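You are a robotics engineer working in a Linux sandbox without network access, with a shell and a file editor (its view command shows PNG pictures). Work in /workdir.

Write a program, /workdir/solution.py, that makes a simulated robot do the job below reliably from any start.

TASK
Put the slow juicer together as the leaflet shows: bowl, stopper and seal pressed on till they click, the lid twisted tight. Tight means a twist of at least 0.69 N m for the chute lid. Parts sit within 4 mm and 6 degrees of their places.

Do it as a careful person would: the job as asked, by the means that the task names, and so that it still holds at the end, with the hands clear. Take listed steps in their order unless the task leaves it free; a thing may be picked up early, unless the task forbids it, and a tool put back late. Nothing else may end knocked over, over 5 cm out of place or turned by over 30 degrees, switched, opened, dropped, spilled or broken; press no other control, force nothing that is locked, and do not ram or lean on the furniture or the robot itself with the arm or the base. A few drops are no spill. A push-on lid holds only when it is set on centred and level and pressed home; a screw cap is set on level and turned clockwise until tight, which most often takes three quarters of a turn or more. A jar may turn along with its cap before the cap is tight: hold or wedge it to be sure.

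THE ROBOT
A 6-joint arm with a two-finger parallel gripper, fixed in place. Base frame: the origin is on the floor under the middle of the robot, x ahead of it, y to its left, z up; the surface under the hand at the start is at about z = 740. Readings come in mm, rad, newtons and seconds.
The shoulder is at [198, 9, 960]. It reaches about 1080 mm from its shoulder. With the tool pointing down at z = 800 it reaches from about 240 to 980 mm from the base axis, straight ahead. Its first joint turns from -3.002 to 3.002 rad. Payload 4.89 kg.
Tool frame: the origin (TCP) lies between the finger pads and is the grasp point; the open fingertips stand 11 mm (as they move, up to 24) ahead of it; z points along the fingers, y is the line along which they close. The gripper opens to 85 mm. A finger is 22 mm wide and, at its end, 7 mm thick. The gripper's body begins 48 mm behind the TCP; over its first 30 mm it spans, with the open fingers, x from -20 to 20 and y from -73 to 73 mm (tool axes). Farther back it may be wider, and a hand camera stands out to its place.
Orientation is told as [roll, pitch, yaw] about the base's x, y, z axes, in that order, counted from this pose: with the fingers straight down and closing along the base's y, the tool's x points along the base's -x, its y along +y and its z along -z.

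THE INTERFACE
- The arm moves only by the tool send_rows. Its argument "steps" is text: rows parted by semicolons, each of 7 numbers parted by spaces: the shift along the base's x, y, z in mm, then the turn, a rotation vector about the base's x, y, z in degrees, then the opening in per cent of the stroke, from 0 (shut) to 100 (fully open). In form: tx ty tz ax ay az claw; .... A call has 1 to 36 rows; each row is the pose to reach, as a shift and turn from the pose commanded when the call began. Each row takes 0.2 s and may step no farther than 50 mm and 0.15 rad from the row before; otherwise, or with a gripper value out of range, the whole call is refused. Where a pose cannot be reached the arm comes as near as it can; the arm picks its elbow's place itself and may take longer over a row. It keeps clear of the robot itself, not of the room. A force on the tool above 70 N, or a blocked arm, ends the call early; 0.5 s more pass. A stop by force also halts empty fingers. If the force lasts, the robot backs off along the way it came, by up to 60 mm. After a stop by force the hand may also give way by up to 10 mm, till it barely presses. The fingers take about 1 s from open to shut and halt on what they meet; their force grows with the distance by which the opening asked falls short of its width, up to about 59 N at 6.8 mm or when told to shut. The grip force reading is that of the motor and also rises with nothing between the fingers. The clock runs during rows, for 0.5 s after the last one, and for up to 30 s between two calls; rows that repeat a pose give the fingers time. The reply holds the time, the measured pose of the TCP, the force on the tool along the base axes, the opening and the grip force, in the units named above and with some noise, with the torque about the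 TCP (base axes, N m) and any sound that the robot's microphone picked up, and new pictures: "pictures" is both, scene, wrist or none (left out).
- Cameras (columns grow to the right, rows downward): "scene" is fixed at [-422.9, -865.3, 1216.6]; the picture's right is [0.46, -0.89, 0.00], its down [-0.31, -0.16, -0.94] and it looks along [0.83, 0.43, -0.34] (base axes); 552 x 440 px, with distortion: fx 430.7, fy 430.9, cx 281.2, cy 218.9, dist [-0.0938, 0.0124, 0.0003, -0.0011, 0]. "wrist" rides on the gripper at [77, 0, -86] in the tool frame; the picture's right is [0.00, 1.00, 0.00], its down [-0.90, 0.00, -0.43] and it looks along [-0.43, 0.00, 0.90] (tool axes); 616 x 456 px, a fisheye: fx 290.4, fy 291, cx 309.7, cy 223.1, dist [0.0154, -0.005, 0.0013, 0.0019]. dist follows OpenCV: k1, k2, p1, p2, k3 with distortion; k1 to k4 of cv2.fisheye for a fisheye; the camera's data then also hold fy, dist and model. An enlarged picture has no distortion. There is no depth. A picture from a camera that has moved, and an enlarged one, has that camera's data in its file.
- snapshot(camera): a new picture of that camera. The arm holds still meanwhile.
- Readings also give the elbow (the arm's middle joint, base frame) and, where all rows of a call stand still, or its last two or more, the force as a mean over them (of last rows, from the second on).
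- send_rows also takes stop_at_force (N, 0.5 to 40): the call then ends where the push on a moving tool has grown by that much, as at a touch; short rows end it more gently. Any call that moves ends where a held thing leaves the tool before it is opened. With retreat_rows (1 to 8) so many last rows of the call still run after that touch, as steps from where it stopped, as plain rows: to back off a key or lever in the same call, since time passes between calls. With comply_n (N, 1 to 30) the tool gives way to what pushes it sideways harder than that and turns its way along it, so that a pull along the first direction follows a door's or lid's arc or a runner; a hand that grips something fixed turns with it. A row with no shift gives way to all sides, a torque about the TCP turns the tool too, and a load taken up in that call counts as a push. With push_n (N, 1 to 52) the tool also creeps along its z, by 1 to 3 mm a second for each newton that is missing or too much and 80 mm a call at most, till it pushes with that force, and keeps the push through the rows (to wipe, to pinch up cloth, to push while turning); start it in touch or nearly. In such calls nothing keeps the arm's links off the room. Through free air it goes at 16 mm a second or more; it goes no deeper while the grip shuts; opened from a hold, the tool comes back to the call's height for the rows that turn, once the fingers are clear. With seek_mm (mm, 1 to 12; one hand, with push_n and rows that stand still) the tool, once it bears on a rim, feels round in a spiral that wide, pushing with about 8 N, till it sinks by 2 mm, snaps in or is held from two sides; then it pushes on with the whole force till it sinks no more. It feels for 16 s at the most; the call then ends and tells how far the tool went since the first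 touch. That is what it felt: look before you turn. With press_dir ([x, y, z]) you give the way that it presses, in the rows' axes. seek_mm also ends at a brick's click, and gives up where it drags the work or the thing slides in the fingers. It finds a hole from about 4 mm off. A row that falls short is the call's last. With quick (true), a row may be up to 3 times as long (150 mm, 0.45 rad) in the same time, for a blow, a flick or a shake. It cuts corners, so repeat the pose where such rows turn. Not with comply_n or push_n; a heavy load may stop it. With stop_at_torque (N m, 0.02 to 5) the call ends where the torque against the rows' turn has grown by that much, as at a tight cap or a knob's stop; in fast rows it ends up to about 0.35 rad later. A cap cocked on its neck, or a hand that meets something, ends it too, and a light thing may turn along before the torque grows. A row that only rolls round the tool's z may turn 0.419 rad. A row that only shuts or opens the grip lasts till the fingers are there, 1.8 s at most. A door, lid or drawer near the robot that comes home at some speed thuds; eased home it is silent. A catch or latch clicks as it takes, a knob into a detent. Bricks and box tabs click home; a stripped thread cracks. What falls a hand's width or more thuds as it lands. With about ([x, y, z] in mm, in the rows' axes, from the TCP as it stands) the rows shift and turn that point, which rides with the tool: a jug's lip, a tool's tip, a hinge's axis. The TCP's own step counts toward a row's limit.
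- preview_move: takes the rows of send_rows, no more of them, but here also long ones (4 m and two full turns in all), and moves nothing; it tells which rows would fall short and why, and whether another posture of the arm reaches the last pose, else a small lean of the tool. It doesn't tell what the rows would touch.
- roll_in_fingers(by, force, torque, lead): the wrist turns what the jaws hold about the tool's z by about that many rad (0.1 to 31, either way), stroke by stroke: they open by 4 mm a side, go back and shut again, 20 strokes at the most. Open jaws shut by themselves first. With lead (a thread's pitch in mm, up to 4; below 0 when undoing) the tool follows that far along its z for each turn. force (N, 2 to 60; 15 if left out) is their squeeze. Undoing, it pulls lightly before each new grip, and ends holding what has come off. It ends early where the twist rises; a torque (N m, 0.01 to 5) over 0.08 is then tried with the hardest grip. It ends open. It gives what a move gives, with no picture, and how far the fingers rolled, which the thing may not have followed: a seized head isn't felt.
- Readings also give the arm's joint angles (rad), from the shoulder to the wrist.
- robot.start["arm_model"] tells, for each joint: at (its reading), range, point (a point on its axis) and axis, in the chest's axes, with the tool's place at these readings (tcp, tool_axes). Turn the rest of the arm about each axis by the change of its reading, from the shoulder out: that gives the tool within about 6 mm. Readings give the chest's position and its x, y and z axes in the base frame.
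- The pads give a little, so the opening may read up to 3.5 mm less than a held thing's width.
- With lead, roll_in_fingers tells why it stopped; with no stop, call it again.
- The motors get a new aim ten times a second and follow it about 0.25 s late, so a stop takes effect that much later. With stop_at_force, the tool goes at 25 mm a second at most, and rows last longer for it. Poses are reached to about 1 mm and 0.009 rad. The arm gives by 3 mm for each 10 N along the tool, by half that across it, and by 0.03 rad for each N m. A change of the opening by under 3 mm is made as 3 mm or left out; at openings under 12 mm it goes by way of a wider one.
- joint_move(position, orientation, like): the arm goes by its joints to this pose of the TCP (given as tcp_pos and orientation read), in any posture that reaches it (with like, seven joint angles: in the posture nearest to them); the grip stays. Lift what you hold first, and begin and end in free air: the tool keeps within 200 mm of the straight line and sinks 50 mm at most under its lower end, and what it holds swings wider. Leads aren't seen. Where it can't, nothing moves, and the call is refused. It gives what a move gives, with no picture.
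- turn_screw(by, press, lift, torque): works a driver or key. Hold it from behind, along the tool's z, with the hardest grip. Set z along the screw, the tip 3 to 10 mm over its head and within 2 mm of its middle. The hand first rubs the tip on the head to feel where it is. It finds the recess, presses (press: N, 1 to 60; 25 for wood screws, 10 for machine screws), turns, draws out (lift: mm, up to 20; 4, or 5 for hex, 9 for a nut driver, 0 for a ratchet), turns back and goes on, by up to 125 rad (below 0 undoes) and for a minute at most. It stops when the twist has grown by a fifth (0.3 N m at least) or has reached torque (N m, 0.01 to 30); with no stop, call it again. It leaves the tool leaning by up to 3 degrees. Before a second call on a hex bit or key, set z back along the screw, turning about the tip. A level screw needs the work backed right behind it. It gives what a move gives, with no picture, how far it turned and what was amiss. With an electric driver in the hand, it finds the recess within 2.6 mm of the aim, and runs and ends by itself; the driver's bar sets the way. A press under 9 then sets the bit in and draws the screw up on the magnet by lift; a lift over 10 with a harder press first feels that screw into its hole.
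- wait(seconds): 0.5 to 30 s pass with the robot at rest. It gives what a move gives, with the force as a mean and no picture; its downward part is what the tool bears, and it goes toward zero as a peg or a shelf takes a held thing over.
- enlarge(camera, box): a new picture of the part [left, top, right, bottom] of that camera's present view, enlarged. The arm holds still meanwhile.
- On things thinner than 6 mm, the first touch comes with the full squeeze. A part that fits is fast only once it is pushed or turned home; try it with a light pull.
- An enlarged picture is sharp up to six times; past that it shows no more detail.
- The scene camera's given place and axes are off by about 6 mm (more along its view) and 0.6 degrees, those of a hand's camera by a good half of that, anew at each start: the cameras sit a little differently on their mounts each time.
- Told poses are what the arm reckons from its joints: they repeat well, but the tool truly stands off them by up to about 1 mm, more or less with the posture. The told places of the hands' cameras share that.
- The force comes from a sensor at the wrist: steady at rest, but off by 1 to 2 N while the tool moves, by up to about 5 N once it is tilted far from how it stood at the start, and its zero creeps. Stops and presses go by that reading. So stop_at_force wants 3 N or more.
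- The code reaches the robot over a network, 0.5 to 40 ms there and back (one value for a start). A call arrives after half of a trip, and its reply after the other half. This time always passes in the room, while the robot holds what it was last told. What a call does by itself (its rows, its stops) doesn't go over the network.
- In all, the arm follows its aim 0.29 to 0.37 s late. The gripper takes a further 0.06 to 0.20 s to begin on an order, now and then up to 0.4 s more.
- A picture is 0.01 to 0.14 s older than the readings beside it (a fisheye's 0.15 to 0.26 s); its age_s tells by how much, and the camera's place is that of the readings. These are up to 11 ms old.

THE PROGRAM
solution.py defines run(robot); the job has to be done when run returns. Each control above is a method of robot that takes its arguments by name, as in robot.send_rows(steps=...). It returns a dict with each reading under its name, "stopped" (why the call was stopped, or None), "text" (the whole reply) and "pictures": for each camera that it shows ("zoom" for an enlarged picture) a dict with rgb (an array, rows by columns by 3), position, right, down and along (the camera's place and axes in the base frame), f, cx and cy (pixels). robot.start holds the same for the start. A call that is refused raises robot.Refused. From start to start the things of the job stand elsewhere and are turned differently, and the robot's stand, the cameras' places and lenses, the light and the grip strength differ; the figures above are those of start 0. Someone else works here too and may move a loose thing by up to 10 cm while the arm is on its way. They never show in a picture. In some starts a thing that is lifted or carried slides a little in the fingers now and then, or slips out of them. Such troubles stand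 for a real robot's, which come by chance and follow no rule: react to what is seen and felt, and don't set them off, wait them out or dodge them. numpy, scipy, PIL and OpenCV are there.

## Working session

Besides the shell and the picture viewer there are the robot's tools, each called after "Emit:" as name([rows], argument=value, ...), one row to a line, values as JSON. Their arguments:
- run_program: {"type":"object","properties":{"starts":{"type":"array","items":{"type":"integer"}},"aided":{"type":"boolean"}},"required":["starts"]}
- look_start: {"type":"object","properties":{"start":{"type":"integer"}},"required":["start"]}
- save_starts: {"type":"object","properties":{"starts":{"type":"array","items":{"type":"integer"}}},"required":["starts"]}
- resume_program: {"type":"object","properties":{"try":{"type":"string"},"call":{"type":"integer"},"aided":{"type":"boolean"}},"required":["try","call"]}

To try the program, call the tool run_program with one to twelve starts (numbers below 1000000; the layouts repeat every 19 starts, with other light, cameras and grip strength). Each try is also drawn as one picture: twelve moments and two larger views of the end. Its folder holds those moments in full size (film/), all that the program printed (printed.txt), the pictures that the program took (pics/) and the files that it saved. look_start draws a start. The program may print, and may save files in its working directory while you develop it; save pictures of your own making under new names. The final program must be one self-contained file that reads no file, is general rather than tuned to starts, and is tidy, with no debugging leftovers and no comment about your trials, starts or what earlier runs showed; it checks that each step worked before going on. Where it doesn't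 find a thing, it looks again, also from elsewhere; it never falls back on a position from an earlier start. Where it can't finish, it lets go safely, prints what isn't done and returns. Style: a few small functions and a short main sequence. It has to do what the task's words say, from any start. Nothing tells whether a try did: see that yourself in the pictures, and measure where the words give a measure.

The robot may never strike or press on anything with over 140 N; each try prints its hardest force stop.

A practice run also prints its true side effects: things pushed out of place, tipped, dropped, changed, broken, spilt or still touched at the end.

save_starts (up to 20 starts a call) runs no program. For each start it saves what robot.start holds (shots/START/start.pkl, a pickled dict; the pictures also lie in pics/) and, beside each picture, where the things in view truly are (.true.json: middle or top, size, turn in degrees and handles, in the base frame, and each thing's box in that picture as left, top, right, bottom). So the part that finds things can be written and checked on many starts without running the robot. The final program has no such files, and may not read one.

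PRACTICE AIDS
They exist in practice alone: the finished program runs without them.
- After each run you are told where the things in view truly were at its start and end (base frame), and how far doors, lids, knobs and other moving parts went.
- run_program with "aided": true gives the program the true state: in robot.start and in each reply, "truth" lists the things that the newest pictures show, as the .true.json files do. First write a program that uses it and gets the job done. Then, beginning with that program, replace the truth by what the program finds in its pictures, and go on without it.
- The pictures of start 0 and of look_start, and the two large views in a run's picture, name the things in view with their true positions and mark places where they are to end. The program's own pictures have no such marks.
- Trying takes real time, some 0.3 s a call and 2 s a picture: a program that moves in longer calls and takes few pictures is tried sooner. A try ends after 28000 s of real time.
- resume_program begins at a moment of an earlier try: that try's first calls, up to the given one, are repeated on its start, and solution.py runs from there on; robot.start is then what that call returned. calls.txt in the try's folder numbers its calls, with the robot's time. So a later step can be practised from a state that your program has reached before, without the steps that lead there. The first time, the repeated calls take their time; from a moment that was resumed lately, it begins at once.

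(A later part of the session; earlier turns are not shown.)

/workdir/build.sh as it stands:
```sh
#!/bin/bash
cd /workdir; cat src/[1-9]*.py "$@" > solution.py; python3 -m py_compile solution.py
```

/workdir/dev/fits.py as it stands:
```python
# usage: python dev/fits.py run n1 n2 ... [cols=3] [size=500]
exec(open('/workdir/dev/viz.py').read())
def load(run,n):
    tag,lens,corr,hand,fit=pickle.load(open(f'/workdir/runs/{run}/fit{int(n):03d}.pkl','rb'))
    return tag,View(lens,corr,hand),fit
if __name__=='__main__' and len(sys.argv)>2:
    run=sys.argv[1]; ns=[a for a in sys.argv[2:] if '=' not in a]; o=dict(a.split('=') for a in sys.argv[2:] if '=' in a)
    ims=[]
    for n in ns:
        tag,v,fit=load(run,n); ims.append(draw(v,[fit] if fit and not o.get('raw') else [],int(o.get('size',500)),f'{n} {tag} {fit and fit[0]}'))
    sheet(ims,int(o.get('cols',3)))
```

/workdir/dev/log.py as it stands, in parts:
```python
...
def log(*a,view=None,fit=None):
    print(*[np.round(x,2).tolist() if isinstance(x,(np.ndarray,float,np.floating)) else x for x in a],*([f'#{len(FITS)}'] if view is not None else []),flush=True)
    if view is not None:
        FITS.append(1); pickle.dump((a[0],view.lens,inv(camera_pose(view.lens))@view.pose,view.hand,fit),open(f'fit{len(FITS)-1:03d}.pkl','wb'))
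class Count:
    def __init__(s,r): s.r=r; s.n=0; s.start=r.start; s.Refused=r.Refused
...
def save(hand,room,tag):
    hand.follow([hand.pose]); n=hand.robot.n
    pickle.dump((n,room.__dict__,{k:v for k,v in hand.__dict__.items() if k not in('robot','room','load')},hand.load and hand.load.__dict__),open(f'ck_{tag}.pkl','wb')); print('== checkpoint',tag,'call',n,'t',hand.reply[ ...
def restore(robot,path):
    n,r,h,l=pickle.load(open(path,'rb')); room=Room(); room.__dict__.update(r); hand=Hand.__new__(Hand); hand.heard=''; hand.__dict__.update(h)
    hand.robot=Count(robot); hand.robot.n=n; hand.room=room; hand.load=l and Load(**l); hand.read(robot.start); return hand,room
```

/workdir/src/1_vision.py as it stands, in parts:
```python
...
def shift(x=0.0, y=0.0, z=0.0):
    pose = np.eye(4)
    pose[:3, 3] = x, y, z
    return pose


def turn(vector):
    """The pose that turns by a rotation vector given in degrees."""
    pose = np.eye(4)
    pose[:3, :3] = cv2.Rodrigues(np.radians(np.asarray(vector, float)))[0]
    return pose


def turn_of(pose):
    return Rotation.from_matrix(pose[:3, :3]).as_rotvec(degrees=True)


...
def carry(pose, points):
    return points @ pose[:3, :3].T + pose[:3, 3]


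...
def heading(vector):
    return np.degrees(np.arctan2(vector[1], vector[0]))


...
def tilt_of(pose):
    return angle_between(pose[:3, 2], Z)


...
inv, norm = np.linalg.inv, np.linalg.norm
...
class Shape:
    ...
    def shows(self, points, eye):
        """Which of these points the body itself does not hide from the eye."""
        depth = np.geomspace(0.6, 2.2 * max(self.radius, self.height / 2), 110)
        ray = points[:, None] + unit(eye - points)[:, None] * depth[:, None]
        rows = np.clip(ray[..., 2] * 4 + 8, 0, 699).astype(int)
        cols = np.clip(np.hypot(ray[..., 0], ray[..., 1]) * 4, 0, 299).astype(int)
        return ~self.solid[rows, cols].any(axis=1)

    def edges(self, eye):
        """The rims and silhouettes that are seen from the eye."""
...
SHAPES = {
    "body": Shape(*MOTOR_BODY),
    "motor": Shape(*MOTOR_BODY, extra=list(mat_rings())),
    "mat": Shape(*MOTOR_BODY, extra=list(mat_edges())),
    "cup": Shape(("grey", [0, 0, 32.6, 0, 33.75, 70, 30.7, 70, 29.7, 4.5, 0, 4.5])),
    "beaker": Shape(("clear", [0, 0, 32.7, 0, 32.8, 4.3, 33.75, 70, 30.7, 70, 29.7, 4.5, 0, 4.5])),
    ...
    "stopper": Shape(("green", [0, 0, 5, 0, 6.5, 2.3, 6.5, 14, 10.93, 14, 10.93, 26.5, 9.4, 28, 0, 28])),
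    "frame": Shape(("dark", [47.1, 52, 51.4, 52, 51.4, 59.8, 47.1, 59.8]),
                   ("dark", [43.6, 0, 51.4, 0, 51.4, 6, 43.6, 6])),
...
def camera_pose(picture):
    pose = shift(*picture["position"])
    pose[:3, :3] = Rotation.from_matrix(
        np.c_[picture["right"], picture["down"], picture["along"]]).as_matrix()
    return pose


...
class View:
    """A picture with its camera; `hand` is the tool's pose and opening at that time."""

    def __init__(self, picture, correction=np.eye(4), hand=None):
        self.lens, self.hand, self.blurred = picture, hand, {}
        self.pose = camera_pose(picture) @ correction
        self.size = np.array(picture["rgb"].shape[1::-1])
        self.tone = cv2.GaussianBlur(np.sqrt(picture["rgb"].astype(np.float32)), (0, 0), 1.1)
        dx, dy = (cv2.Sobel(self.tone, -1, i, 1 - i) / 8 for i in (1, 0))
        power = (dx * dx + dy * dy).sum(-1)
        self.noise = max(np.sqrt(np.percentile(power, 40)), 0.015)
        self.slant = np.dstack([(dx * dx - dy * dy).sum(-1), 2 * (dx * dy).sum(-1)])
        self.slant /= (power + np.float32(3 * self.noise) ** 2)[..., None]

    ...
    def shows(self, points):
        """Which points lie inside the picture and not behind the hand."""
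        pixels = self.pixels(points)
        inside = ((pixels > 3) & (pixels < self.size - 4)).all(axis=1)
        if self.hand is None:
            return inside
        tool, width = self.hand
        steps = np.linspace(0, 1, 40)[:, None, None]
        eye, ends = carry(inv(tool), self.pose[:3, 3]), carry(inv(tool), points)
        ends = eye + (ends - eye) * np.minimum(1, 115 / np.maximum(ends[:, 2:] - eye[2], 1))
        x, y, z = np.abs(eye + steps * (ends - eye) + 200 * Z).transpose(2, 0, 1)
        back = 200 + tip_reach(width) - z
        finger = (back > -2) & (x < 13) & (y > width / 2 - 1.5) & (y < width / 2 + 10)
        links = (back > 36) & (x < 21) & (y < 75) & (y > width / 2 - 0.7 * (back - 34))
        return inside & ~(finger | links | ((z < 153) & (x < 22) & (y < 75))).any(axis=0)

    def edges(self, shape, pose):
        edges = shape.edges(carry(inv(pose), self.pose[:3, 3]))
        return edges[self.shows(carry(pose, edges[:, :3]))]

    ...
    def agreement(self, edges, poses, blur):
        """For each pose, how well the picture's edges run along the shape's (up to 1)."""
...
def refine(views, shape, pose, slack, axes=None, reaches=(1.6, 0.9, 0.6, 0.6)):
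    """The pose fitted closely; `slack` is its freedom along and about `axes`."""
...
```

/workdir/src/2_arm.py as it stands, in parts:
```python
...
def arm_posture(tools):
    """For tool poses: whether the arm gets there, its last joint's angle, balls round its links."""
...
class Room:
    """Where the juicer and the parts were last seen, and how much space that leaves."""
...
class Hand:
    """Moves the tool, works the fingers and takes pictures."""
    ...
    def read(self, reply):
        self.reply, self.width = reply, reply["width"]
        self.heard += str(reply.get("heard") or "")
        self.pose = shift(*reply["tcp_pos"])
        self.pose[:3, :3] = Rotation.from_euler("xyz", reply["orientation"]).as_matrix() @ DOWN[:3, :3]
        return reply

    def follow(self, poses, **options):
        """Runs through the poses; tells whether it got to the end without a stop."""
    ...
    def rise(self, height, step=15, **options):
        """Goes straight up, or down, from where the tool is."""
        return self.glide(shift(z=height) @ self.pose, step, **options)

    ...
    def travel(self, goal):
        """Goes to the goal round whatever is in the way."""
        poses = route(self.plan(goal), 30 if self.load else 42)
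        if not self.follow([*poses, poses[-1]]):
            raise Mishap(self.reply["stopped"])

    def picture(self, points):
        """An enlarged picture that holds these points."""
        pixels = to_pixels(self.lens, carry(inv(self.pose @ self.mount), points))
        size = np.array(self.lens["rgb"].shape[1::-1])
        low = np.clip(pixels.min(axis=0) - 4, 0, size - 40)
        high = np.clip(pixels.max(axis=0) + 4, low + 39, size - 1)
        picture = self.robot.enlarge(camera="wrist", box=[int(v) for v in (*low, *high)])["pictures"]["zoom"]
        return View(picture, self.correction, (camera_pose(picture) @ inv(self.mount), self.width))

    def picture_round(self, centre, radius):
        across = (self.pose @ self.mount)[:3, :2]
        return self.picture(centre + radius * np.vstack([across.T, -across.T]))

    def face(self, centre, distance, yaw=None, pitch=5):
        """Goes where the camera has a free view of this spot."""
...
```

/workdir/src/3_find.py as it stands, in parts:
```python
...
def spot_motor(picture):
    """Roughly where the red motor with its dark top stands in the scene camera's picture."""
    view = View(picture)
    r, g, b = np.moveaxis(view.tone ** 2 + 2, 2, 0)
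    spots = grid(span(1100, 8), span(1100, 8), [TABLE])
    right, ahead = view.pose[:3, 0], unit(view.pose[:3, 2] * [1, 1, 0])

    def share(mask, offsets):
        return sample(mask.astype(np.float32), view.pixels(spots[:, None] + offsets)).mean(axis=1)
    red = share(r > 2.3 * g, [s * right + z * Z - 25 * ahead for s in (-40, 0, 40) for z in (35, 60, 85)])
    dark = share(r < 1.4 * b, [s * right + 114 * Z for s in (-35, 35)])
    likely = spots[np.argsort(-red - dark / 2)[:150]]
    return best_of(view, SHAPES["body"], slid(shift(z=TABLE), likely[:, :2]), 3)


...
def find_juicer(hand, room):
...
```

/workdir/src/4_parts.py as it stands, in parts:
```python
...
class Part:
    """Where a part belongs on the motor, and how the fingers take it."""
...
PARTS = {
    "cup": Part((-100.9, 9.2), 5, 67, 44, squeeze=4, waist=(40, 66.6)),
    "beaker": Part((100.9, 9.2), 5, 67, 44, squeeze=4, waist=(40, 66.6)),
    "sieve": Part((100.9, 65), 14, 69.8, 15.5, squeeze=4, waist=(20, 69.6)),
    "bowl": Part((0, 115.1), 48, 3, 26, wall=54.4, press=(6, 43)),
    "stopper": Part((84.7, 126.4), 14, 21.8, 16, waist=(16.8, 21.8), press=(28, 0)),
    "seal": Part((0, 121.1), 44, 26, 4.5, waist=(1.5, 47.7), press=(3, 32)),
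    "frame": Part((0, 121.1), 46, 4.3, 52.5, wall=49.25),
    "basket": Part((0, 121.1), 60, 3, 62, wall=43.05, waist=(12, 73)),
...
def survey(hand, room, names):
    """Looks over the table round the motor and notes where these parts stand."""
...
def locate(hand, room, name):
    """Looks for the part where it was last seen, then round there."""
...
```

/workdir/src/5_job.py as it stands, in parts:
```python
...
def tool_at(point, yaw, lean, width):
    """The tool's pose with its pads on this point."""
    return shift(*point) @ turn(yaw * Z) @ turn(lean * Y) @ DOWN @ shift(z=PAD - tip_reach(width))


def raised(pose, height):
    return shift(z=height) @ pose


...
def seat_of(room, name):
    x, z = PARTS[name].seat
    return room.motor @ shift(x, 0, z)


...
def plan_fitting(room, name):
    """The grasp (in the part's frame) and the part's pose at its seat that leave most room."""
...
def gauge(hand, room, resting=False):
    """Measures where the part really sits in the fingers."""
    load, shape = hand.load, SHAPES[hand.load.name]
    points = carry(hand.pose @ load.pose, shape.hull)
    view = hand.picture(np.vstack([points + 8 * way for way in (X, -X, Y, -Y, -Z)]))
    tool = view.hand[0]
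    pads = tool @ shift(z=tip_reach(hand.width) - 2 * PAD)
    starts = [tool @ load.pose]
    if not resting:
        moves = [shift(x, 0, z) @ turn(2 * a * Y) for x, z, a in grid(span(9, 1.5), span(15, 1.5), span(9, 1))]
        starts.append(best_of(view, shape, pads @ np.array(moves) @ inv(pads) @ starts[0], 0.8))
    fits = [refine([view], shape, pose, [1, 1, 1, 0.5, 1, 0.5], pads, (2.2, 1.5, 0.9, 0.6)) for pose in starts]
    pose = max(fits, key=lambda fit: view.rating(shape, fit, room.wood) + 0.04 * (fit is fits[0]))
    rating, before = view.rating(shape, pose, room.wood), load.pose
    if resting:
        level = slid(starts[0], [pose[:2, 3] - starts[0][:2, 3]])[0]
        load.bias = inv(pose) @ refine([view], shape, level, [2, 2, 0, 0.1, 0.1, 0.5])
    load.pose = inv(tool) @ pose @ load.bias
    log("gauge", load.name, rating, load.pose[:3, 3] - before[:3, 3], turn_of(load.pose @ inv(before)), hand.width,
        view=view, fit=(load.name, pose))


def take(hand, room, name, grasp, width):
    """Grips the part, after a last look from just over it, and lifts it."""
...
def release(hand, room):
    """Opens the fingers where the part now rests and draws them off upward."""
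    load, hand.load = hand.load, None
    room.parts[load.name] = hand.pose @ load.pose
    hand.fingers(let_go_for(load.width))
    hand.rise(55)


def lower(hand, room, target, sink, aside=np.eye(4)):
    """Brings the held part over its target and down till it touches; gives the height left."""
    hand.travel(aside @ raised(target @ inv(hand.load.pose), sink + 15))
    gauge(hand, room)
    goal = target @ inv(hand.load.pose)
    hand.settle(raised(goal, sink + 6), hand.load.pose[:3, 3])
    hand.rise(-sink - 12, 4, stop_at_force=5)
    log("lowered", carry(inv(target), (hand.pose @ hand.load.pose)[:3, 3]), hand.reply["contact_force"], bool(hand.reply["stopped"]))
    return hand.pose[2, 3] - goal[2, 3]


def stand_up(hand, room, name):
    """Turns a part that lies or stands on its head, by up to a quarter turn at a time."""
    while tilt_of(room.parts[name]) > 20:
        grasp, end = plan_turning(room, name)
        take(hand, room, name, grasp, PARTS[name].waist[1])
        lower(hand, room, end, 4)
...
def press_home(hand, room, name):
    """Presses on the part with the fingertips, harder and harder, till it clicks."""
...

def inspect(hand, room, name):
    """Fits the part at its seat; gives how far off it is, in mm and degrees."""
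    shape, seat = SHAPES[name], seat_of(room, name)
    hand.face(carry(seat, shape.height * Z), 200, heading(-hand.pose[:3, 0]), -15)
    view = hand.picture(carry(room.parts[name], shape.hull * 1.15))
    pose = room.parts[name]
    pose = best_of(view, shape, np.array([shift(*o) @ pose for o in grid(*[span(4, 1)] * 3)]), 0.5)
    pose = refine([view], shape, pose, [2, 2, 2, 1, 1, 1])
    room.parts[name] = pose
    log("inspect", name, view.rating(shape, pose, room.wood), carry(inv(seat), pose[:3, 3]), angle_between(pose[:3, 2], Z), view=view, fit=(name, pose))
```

View /workdir/pics/g.png

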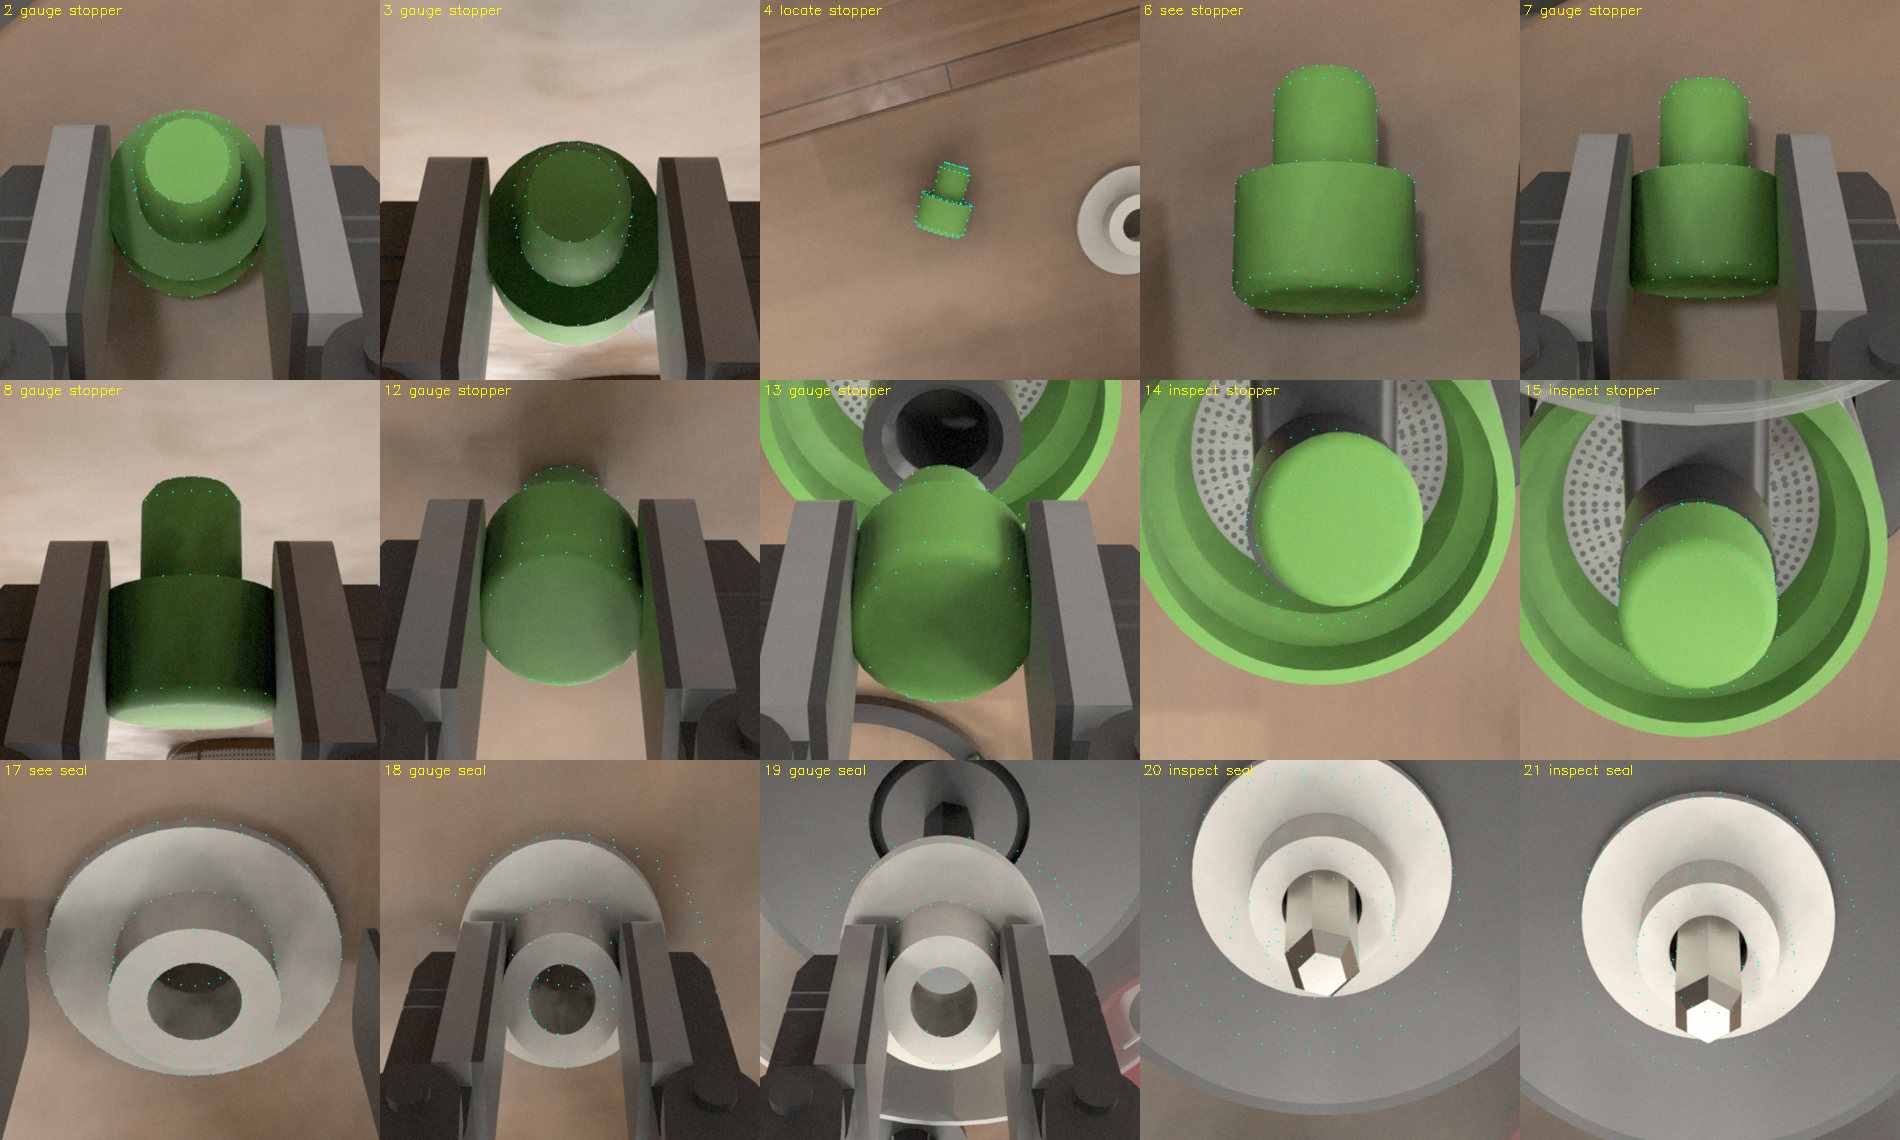

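```bash
cd /workdir
python - <<'EOF'
p='/workdir/src/1_vision.py'; s=open(p).read()
s=s.replace('''self.lens, self.hand, self.blurred = picture, hand, {}''','''self.lens, self.hand, self.blurred, self.screens = picture, hand, {}, []''')
s=s.replace('''        """Which points lie inside the picture and not behind the hand."""
        pixels = self.pixels(points)
        inside = ((pixels > 3) & (pixels < self.size - 4)).all(axis=1)
''','''        """Which points lie inside the picture and not behind the hand or a screening part."""
        pixels = self.pixels(points)
        inside = ((pixels > 3) & (pixels < self.size - 4)).all(axis=1)
        for shape, pose in self.screens:
            inside &= shape.shows(carry(inv(pose), points), carry(inv(pose), self.pose[:3, 3]))
''')
s=s.replace('''ray[..., 2] * 4 + 8, 0, 699''','''ray[..., 2] * 4 + 8, 0, 699''')
open(p,'w').write(s)

p='/workdir/src/4_parts.py'; s=open(p).read()
s=s.replace('''"stopper": Part((84.7, 126.4), 14, 21.8, 16, waist''','''"stopper": Part((84.7, 126.6), 14, 21.8, 16, squeeze=5, waist''').replace('''"seal": Part((0, 121.1), 44, 26, 4.5, waist''','''"seal": Part((0, 121.8), 42, 26, 4.5, squeeze=2.3, waist''')
open(p,'w').write(s)

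p='/workdir/src/5_job.py'; s=open(p).read()
a=s.index('def inspect(')
s=s[:a]+'''def inspect(hand, room, name):
    """Fits the part at its seat from two sides; tells whether it sits there."""
    shape, seat, guess = SHAPES[name], seat_of(room, name), room.parts[name]
    yaw, views = heading(-hand.pose[:3, 0]), []
    for aside in (0, -80 if arm_posture(hand.pose[None])[1][0] < 0 else 80):
        hand.face(carry(seat, shape.height * Z), 150 + shape.radius, yaw + aside, -15)
        views.append(hand.picture(np.vstack([carry(seat, shape.hull) + 12 * way for way in (X, -X, Y, -Y, Z)])))
        views[-1].screens = [(SHAPES[other], pose) for other, pose in room.parts.items()
                             if other != name and norm(pose[:3, 3] - seat[:3, 3]) < 100]
    seat = shift(*seat[:3, 3] - guess[:3, 3]) @ guess
    fits = [refine(views, shape, pose, [1.5, 1.5, 1.5, 1, 1, 0.5], reaches=(2.2, 1.5, 0.9, 0.6)) for pose in (seat, guess)]
    rating, pose = max(((np.mean([v.agreement(v.edges(shape, p), p[None], 0) for v in views]), p) for p in fits), key=lambda s: s[0])
    room.parts[name] = pose
    log("inspect", name, rating, carry(inv(seat_of(room, name)), pose[:3, 3]), tilt_of(pose), view=views[0], fit=(name, pose))
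    log("inspect", view=views[1], fit=(name, pose))
'''
s=s.replace('''    return hand.pose[2, 3] - goal[2, 3]
''','''    return hand.pose[2, 3] - goal[2, 3]


def feel_in(hand, room, target):
    """Feels for the way in with a part that has come to rest on a rim."""
    hand.follow([hand.pose] * 3, push_n=9, seek_mm=4, press_dir=[0, 0, -1])
    log("felt", carry(inv(target), (hand.pose @ hand.load.pose)[:3, 3]), hand.reply["contact_force"], hand.reply["ft_torque"])
''')
s=s.replace('''    starts = [tool @ load.pose]
''','''    starts = [tool @ load.pose]
    log("tool", (inv(hand.pose) @ tool)[:3, 3], turn_of(inv(hand.pose) @ tool))
''')
open(p,'w').write(s)
EOF
cat > dev/e3.py <<'EOF'
def run(robot):
    hand,room=restore(robot,'/workdir/runs/021_start2/ck_seal.pkl')
    for n in ('seal','stopper'): room.parts[n]=seat_of(room,n)
    for name in ['frame','basket','auger']:
        grasp,seat=plan_fitting(room,name)
        take(hand,room,name,grasp,PARTS[name].width)
        if lower(hand,room,seat,PARTS[name].sink)>3:
            save(hand,room,name+'_stuck'); feel_in(hand,room,seat)
        release(hand,room); inspect(hand,room,name); save(hand,room,name)
EOF
./build.sh dev/log.py dev/e3.py
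```

```text
(no output)
```

Emit:
resume_program(try="021_start2", call=240)

```text
start 2: the program crashed; ended at 436 s after 10 calls; force stops 0; side effects: none; picture: runs/022_start2/film.png
truly, at the start (base frame, mm): juice beaker middle [171.0, -641.0, 775.0], turned 93.0 degrees; pulp cup middle [539.0, -252.0, 775.0], turned -158.0 degrees; froth sieve middle [266.0, -562.0, 754.0], turned -54.0 degrees; wiper frame middle [268.0, -738.0, 770.0], turned -13.0 degrees; strainer basket middle [437.0, -795.0, 776.0], turned -38.0 degrees; auger middle [476.0, -358.0, 770.0], turned -97.0 degrees; hopper middle [659.0, -614.0, 762.0], turned 95.0 degrees; pusher middle [580.0, -710.0, 785.0], turned 63.0 degrees; juicer bowl middle [703.0, -339.0, 766.0], turned -59.0 degrees; spout stopper middle [317.0, -442.0, 754.0], turned 47.0 degrees; shaft seal middle [393.0, -411.0, 747.0], turned -3.0 degrees; chute lid middle [891.0, -522.0, 789.0], turned -10.0 degrees; juicer motor middle [502.0, -544.0, 821.0], turned -135.0 degrees
truly, at the end (base frame, mm): juice beaker middle [431.0, -617.0, 784.0], turned -146.0 degrees; pulp cup middle [572.0, -474.0, 784.0], turned 117.0 degrees; froth sieve middle [429.0, -617.0, 819.0], turned -73.0 degrees; wiper frame middle [280.0, -730.0, 770.0], turned -8.0 degrees; strainer basket middle [437.0, -795.0, 776.0], turned -38.0 degrees; auger middle [476.0, -358.0, 770.0], turned -97.0 degrees; hopper middle [659.0, -614.0, 762.0], turned 95.0 degrees; pusher middle [580.0, -710.0, 785.0], turned 63.0 degrees; juicer bowl middle [501.0, -545.0, 881.0], turned -134.0 degrees; spout stopper middle [443.0, -605.0, 881.0], turned -89.0 degrees; shaft seal middle [502.0, -545.0, 869.0], turned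 -12.0 degrees; chute lid middle [891.0, -522.0, 789.0], turned -10.0 degrees; scrap tray middle [184.0, -898.0, 752.0], turned -135.0 degrees; juicer motor middle [502.0, -545.0, 821.0], turned -135.0 degrees; leaflet middle [671.0, -855.0, 873.0], turned -135.0 degrees; grit sieve middle [67.0, -1015.0, 906.0], turned -135.0 degrees
plan frame 0.19 [-0.0, -0.0, -75.11] [-0.0, -0.0, -60.11]
see frame 0.68 [-0.42, 0.74, 0.0] 0.0 #0
see frame 0.56 [-0.28, -0.02, 0.0] 0.0 #1
grip frame 6.5 54.5 [0.0, -0.8, -0.6]
tool [-0.8, -0.33, 0.1] [-0.01, -0.01, -0.03]
gauge frame 0.6 [0.65, 1.02, 0.0] [-0.05, -0.04, -0.0] 6.5 #2
   ! 250 send_rows 435.7 stopped in row 7: the held thing left the tool; the commanded pose is now the measured one {}
Traceback (most recent call last):
  File "solution.py", line 1064, in run
    take(hand,room,name,grasp,PARTS[name].width)
    ~~~~^^^^^^^^^^^^^^^^^^^^^^^^^^^^^^^^^^^^^^^^
  File "solution.py", line 962, in take
    hand.rise(70)
    ~~~~~~~~~^^^^
  File "solution.py", line 583, in rise
    return self.glide(shift(z=height) @ self.pose, step, **options)
           ~~~~~~~~~~^^^^^^^^^^^^^^^^^^^^^^^^^^^^^^^^^^^^^^^^^^^^^^
  File "solution.py", line 567, in glide
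    arrived = self.follow([*poses, poses[-1]], **options)
  File "solution.py", line 558, in follow
    raise Mishap(f"the {self.load.name} has left the fingers")
<run_path>.Mishap: the frame has left the fingers
```

```bash
cd /workdir && python dev/fits.py 022_start2 1 2 raw=1 size=616 cols=2; cat > dev/e4.py <<'EOF'
def run(robot):
    hand,room=restore(robot,'/workdir/runs/021_start2/ck_seal.pkl')
    log('mount',hand.mount[:3,3],turn_of(hand.mount))
    for x,y,yaw,lean in ((0,0,-120,0),(0,0,-30,0),(0,0,60,0),(-200,100,-60,-20),(250,-150,-60,0),(250,-150,-150,20)):
        hand.travel(tool_at(carry(room.motor,np.array([x,y,300.])),yaw,lean,30))
        for k in range(2):
            v=hand.picture_round(hand.pose[:3,3],50); m=inv(hand.pose)@camera_pose(v.lens)
            log('m',m[:3,3],turn_of(m@inv(hand.mount)),hand.reply['chest position'],hand.reply['chest axes'][2])
            hand.follow([hand.pose])
EOF
./build.sh dev/log.py dev/e4.py
```

```text
(no output)
```

View /workdir/pics/g.png

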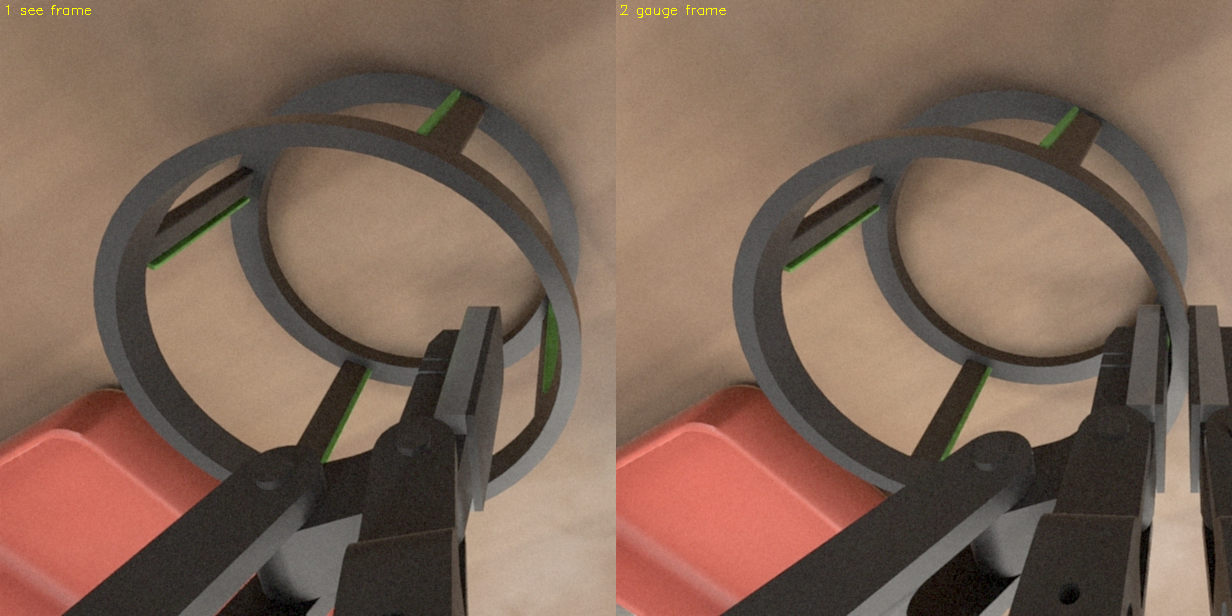

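Emit:
resume_program(try="021_start2", call=240)

```text
start 2: the program ran to its end; ended at 461 s after 30 calls; force stops 0; side effects: none; picture: runs/023_start2/film.png
truly, at the start (base frame, mm): juice beaker middle [171.0, -641.0, 775.0], turned 93.0 degrees; pulp cup middle [539.0, -252.0, 775.0], turned -158.0 degrees; froth sieve middle [266.0, -562.0, 754.0], turned -54.0 degrees; wiper frame middle [268.0, -738.0, 770.0], turned -13.0 degrees; strainer basket middle [437.0, -795.0, 776.0], turned -38.0 degrees; auger middle [476.0, -358.0, 770.0], turned -97.0 degrees; hopper middle [659.0, -614.0, 762.0], turned 95.0 degrees; pusher middle [580.0, -710.0, 785.0], turned 63.0 degrees; juicer bowl middle [703.0, -339.0, 766.0], turned -59.0 degrees; spout stopper middle [317.0, -442.0, 754.0], turned 47.0 degrees; shaft seal middle [393.0, -411.0, 747.0], turned -3.0 degrees; chute lid middle [891.0, -522.0, 789.0], turned -10.0 degrees; juicer motor middle [502.0, -544.0, 821.0], turned -135.0 degrees
truly, at the end (base frame, mm): juice beaker middle [431.0, -617.0, 784.0], turned -146.0 degrees; pulp cup middle [572.0, -474.0, 784.0], turned 117.0 degrees; froth sieve middle [429.0, -617.0, 819.0], turned -73.0 degrees; wiper frame middle [268.0, -738.0, 770.0], turned -13.0 degrees; strainer basket middle [437.0, -795.0, 776.0], turned -38.0 degrees; auger middle [476.0, -358.0, 770.0], turned -97.0 degrees; hopper middle [659.0, -614.0, 762.0], turned 95.0 degrees; pusher middle [580.0, -710.0, 785.0], turned 63.0 degrees; juicer bowl middle [501.0, -545.0, 881.0], turned -134.0 degrees; spout stopper middle [443.0, -605.0, 881.0], turned -89.0 degrees; shaft seal middle [502.0, -545.0, 869.0], turned -12.0 degrees; chute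 lid middle [891.0, -522.0, 789.0], turned -10.0 degrees; juicer motor middle [502.0, -545.0, 821.0], turned -135.0 degrees; scrap tray middle [184.0, -898.0, 752.0], turned -135.0 degrees; filter lid middle [67.0, -1015.0, 929.0], turned -135.0 degrees; grit sieve middle [67.0, -1015.0, 906.0], turned -135.0 degrees
mount [77.3, -0.1, -86.0] [-19.96, -20.09, 88.38]
m [76.42, -0.0, -86.0] [-0.02, 0.02, -0.06] [0.1, -0.1, 960.0] [0.0, 0.0, 1.0]
m [76.37, -0.02, -86.1] [-0.09, 0.02, 0.02] [0.1, -0.1, 960.0] [0.0, 0.0, 1.0]
m [77.1, -0.44, -86.25] [-0.08, -0.04, -0.04] [0.1, -0.1, 960.0] [0.0, 0.0, 1.0]
m [76.93, -0.27, -86.4] [0.02, 0.07, -0.01] [0.1, -0.1, 960.0] [0.0, 0.0, 1.0]
m [77.32, 0.42, -85.97] [-0.03, 0.1, -0.04] [0.1, -0.1, 960.0] [0.0, 0.0, 1.0]
m [77.24, 0.47, -85.97] [-0.03, 0.1, -0.02] [0.1, -0.1, 960.0] [0.0, 0.0, 1.0]
m [76.5, -0.46, -86.16] [-0.04, 0.03, 0.04] [0.1, -0.1, 960.0] [0.0, 0.0, 1.0]
m [76.39, -0.62, -86.22] [-0.0, 0.05, -0.02] [0.1, -0.1, 960.0] [0.0, 0.0, 1.0]
m [76.65, -0.59, -86.11] [-0.05, -0.02, 0.01] [0.1, -0.1, 960.0] [0.0, 0.0, 1.0]
m [76.6, -0.5, -86.11] [-0.02, -0.02, 0.01] [0.1, -0.1, 960.0] [0.0, 0.0, 1.0]
m [76.09, 0.09, -86.31] [-0.09, 0.04, -0.08] [0.1, -0.1, 960.0] [0.0, 0.0, 1.0]
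m [76.13, 0.09, -86.3] [-0.14, 0.03, -0.01] [0.1, -0.1, 960.0] [0.0, 0.0, 1.0]
```

```bash
cd /workdir
python - <<'EOF'
p='/workdir/src/1_vision.py'; s=open(p).read()
s=s.replace('def __init__(self, picture, correction=np.eye(4), hand=None):','def __init__(self, picture, pose, hand=None):').replace('        self.pose = camera_pose(picture) @ correction\n','')
s=s.replace('''self.lens, self.hand, self.blurred, self.screens = picture, hand, {}, []''','''self.lens, self.pose, self.hand = picture, pose, hand
        self.blurred, self.screens = {}, []''')
s=s.replace('[47.1, 52, 51.4, 52,','[46.1, 52, 51.4, 52,')
open(p,'w').write(s)
p='/workdir/src/2_arm.py'; s=open(p).read()
s=s.replace('''        return View(picture, self.correction, (camera_pose(picture) @ inv(self.mount), self.width))''','''        tool = camera_pose(picture) @ inv(self.mount)
        tool[:3, 3] = self.pose[:3, 3]
        return View(picture, tool @ self.mount @ self.correction, (tool, self.width))''')
open(p,'w').write(s)
p='/workdir/src/3_find.py'; s=open(p).read()
s=s.replace('View(picture)','View(picture, camera_pose(picture))')
open(p,'w').write(s)
p='/workdir/src/5_job.py'; s=open(p).read()
s=s.replace('''    log("tool", (inv(hand.pose) @ tool)[:3, 3], turn_of(inv(hand.pose) @ tool))
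''','')
open(p,'w').write(s)
p='/workdir/src/4_parts.py'; s=open(p).read()
s=s.replace('46, 4.3, 52.5, wall=49.25','46, 5, 48.5, wall=48.8')
open(p,'w').write(s)
p='/workdir/dev/fits.py'; s=open(p).read()
s=s.replace('View(lens,corr,hand)','View(lens,camera_pose(lens)@corr,hand)')
open(p,'w').write(s)
EOF
cat > dev/e4.py <<'EOF'
def run(robot):
    hand,room=restore(robot,'/workdir/runs/021_start2/ck_seal.pkl')
    for n in ('seal','stopper'): room.parts[n]=seat_of(room,n)
    name='frame'
    for k in range(8):
        grasp,seat=plan_fitting(room,name)
        grasp=turn(k*12*Z)@grasp
        try:
            take(hand,room,name,grasp,PARTS[name].width)
            hand.rise(60); lower(hand,room,raised(hand.pose@hand.load.pose,-130)@turn([0,0,0]),4); release(hand,room)
        except Mishap as e:
            print('MISHAP',e)
            if hand.load: room.parts[name]=hand.pose@hand.load.pose; room.parts[name][2,3]=740
            hand.load=None
        locate(hand,room,name)
EOF
./build.sh dev/log.py dev/e4.py
```

```text
(no output)
```

Emit:
resume_program(try="021_start2", call=240)

```text
start 2: the program ran to its end; ended at 670 s after 165 calls; force stops 0; side effects: none; picture: runs/024_start2/film.png
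truly, at the start (base frame, mm): juice beaker middle [171.0, -641.0, 775.0], turned 93.0 degrees; pulp cup middle [539.0, -252.0, 775.0], turned -158.0 degrees; froth sieve middle [266.0, -562.0, 754.0], turned -54.0 degrees; wiper frame middle [268.0, -738.0, 770.0], turned -13.0 degrees; strainer basket middle [437.0, -795.0, 776.0], turned -38.0 degrees; auger middle [476.0, -358.0, 770.0], turned -97.0 degrees; hopper middle [659.0, -614.0, 762.0], turned 95.0 degrees; pusher middle [580.0, -710.0, 785.0], turned 63.0 degrees; juicer bowl middle [703.0, -339.0, 766.0], turned -59.0 degrees; spout stopper middle [317.0, -442.0, 754.0], turned 47.0 degrees; shaft seal middle [393.0, -411.0, 747.0], turned -3.0 degrees; chute lid middle [891.0, -522.0, 789.0], turned -10.0 degrees; juicer motor middle [502.0, -544.0, 821.0], turned -135.0 degrees
truly, at the end (base frame, mm): juice beaker middle [431.0, -617.0, 784.0], turned -146.0 degrees; pulp cup middle [572.0, -474.0, 784.0], turned 117.0 degrees; froth sieve middle [429.0, -617.0, 819.0], turned -73.0 degrees; wiper frame middle [263.0, -737.0, 770.0], turned -17.0 degrees; strainer basket middle [437.0, -795.0, 776.0], turned -38.0 degrees; auger middle [476.0, -358.0, 770.0], turned -97.0 degrees; hopper middle [659.0, -614.0, 762.0], turned 95.0 degrees; pusher middle [580.0, -710.0, 785.0], turned 63.0 degrees; juicer bowl middle [501.0, -545.0, 881.0], turned -134.0 degrees; spout stopper middle [443.0, -605.0, 881.0], turned -89.0 degrees; shaft seal middle [502.0, -545.0, 869.0], turned -12.0 degrees; scrap tray middle [184.0, -898.0, 752.0], turned -135.0 degrees; grit sieve middle [67.0, -1015.0, 906.0], turned -135.0 degrees; filter lid middle [67.0, -1015.0, 929.0], turned -135.0 degrees; new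 cartridge middle [67.0, -1015.0, 850.0], turned -135.0 degrees; water filter middle [57.0, -1004.0, 826.0], turned -135.0 degrees
te frame 0.63 [265.07, -737.74, 769.9] 0.0 #9
plan frame 2.37 [-0.0, -0.0, -75.0] [-0.0, -0.0, -60.11]
see frame 0.62 [-0.23, 0.37, 0.0] 0.0 #10
see frame 0.57 [-0.12, 0.16, 0.0] 0.0 #11
grip frame 6.5 54.1 [0.6, -0.7, 0.5]
gauge frame 0.65 [1.11, 0.45, -0.0] [-0.11, -0.15, 0.0] 6.5 #12
gauge frame 0.65 [0.09, 1.03, 0.77] [-1.04, 0.01, -0.21] 6.5 #13
lowered [0.25, -0.23, -0.96] [0.8, 0.1, -0.1] True
locate frame 0.65 [264.36, -736.49, 769.9] 0.0 #14
plan frame 2.37 [-0.0, -0.0, -75.0] [-0.0, -0.0, -60.11]
see frame 0.62 [-0.4, -0.07, 0.0] 0.0 #15
see frame 0.6 [0.15, 0.17, 0.0] 0.0 #16
grip frame 4.8 51.9 [0.2, 0.2, 0.4]
gauge frame 0.68 [-0.13, 0.64, -0.01] [-0.08, -0.01, -0.0] 4.8 #17
gauge frame 0.63 [-0.14, 1.43, 1.19] [-1.5, 0.06, -0.02] 4.8 #18
lowered [0.32, -0.34, 0.29] [1.0, -0.8, -0.1] True
locate frame 0.63 [264.53, -735.89, 769.9] 0.0 #19
plan frame 2.37 [-0.0, -0.0, -75.0] [-0.0, -0.0, -60.11]
see frame 0.58 [-0.56, -0.21, 0.0] 0.0 #20
see frame 0.57 [0.13, 0.19, 0.0] 0.0 #21
grip frame 6.5 54.7 [0.0, -0.4, 0.3]
gauge frame 0.62 [0.94, -0.35, -0.0] [0.02, -0.12, 0.0] 6.5 #22
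gauge frame 0.61 [0.17, 2.29, 2.06] [-2.45, -0.01, -0.15] 6.5 #23
lowered [0.25, -0.93, 0.64] [0.5, -0.9, -0.1] True
locate frame 0.65 [264.0, -735.21, 769.9] 0.0 #24
plan frame 2.37 [-0.0, -0.0, -75.0] [-0.0, -0.0, -60.11]
see frame 0.55 [-0.71, -0.57, 0.0] 0.0 #25
see frame 0.5 [0.09, 0.11, 0.0] 0.0 #26
grip frame 4.8 52.5 [0.8, -0.6, 0.9]
gauge frame 0.53 [0.06, -0.25, 0.0] [0.01, -0.07, 0.0] 4.8 #27
gauge frame 0.55 [-0.15, 0.49, 0.45] [-0.56, -0.03, -0.05] 4.8 #28
lowered [-0.32, -0.81, -0.31] [0.6, -0.5, 0.5] True
locate frame 0.65 [263.39, -735.95, 769.9] 0.0 #29
plan frame 2.38 [-0.0, -0.0, -75.0] [-0.0, -0.0, -60.11]
see frame 0.61 [-0.45, -0.43, 0.0] 0.0 #30
see frame 0.54 [-0.3, 0.01, 0.0] 0.0 #31
grip frame 6.5 54.5 [0.9, -0.6, 0.4]
gauge frame 0.53 [0.41, 0.07, 0.0] [-0.02, 0.02, -0.0] 6.5 #32
gauge frame 0.51 [-0.04, 1.18, 1.07] [-1.26, 0.0, -0.09] 6.5 #33
lowered [0.0, -1.68, -0.11] [0.4, -1.1, 0.0] True
locate frame 0.64 [263.02, -736.7, 769.9] 0.0 #34
plan frame 2.38 [-0.0, -0.0, -75.0] [-0.0, -0.0, -60.11]
see frame 0.55 [-0.47, -1.07, 0.0] 0.0 #35
see frame 0.53 [-0.13, 0.28, 0.0] 0.0 #36
grip frame 4.4 51.8 [0.7, -0.7, 0.0]
gauge frame 0.48 [0.53, -0.02, -0.0] [-0.06, -0.02, 0.0] 4.4 #37
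gauge frame 0.51 [0.12, 2.02, 1.74] [-2.12, 0.04, -0.07] 4.4 #38
lowered [0.09, -0.89, 0.38] [0.5, -0.4, -0.7] True
locate frame 0.62 [261.68, -737.42, 769.9] 0.0 #39
```

```bash
cd /workdir && head -22 runs/024_start2/printed.txt | cut -c1-150; python dev/fits.py 024_start2 22 23 size=616 cols=2
```

```text
plan frame 2.37 [-0.0, -0.0, -75.11] [-0.0, -0.0, -60.11]
see frame 0.69 [-0.81, 1.04, 0.0] 0.0 #0
see frame 0.59 [0.36, 0.55, 0.0] 0.0 #1
grip frame 6.5 54.0 [0.5, -0.9, 1.0]
gauge frame 0.63 [0.69, 0.41, 0.0] [-0.09, -0.1, 0.0] 6.5 #2
gauge frame 0.66 [0.07, 1.83, 1.5] [-1.9, 0.02, -0.14] 6.5 #3
lowered [0.86, 0.3, -0.28] [0.9, -0.2, -0.2] True
locate frame 0.65 [265.79, -737.48, 769.9] 0.0 #4
plan frame 2.37 [-0.0, -0.0, -75.0] [-0.0, -0.0, -60.11]
see frame 0.69 [-0.17, -0.13, 0.0] 0.0 #5
see frame 0.55 [0.07, 0.37, 0.0] 0.0 #6
grip frame 5.3 52.5 [0.1, -0.1, 0.6]
gauge frame 0.62 [0.3, 0.04, 0.0] [-0.09, -0.05, 0.0] 5.3 #7
gauge frame 0.44 [-0.51, 1.09, 1.76] [-1.37, -0.12, -0.14] 5.3 #8
lowered [-0.59, -0.26, -1.1] [0.9, -1.2, 0.1] True
locate frame 0.63 [265.07, -737.74, 769.9] 0.0 #9
plan frame 2.37 [-0.0, -0.0, -75.0] [-0.0, -0.0, -60.11]
see frame 0.62 [-0.23, 0.37, 0.0] 0.0 #10
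see frame 0.57 [-0.12, 0.16, 0.0] 0.0 #11
grip frame 6.5 54.1 [0.6, -0.7, 0.5]
gauge frame 0.65 [1.11, 0.45, -0.0] [-0.11, -0.15, 0.0] 6.5 #12
gauge frame 0.65 [0.09, 1.03, 0.77] [-1.04, 0.01, -0.21] 6.5 #13
```

View /workdir/pics/g.png

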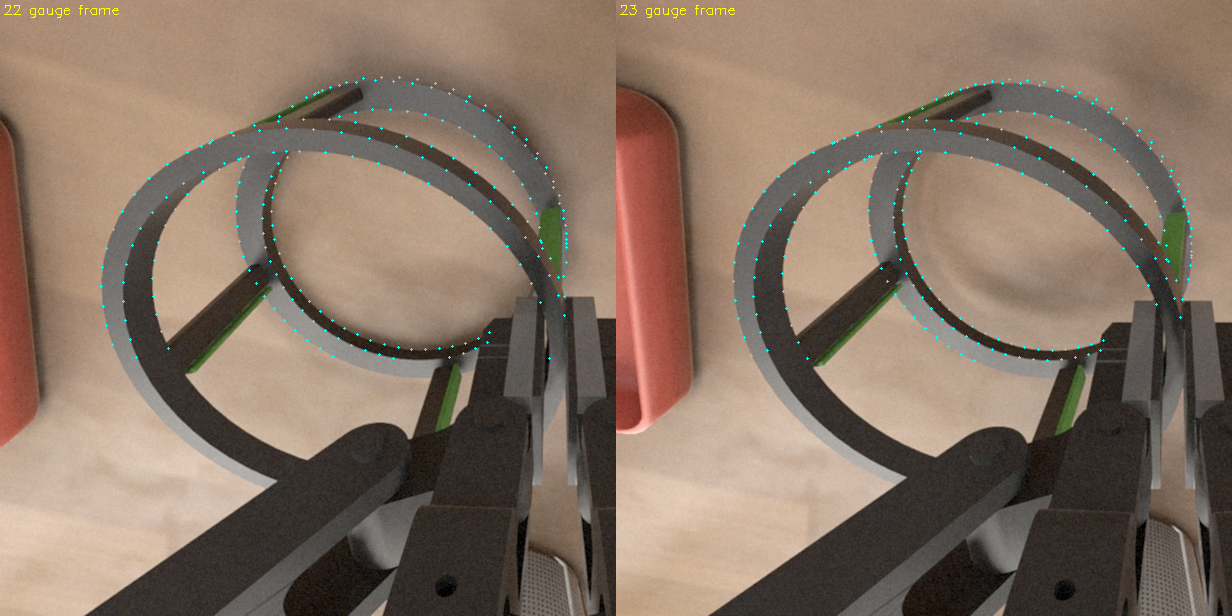

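```bash
cd /workdir && cat > dev/e3.py <<'EOF'
def attempt(hand,room,name):
    stand_up(hand,room,name)
    grasp,seat=plan_fitting(room,name)
    take(hand,room,name,grasp,PARTS[name].width)
    if lower(hand,room,seat,PARTS[name].sink,shift(*-14*room.motor[:3,0]) if name=='cup' else np.eye(4))>3:
        save(hand,room,name+'_stuck'); feel_in(hand,room,seat)
    release(hand,room)
    if PARTS[name].press: press_home(hand,room,name)
    inspect(hand,room,name); save(hand,room,name)
def run(robot):
    room=Room(); hand=Hand(Count(robot),room)
    find_juicer(hand,room); log('motor',room.motor[:3,3],heading(room.motor[:3,0]),hand.correction[:3,3],turn_of(hand.correction))
    survey(hand,room,PARTS); save(hand,room,'survey')
    for name in list(PARTS)[:9]: attempt(hand,room,name)
EOF
./build.sh dev/log.py dev/e3.py
```

```text
(no output)
```

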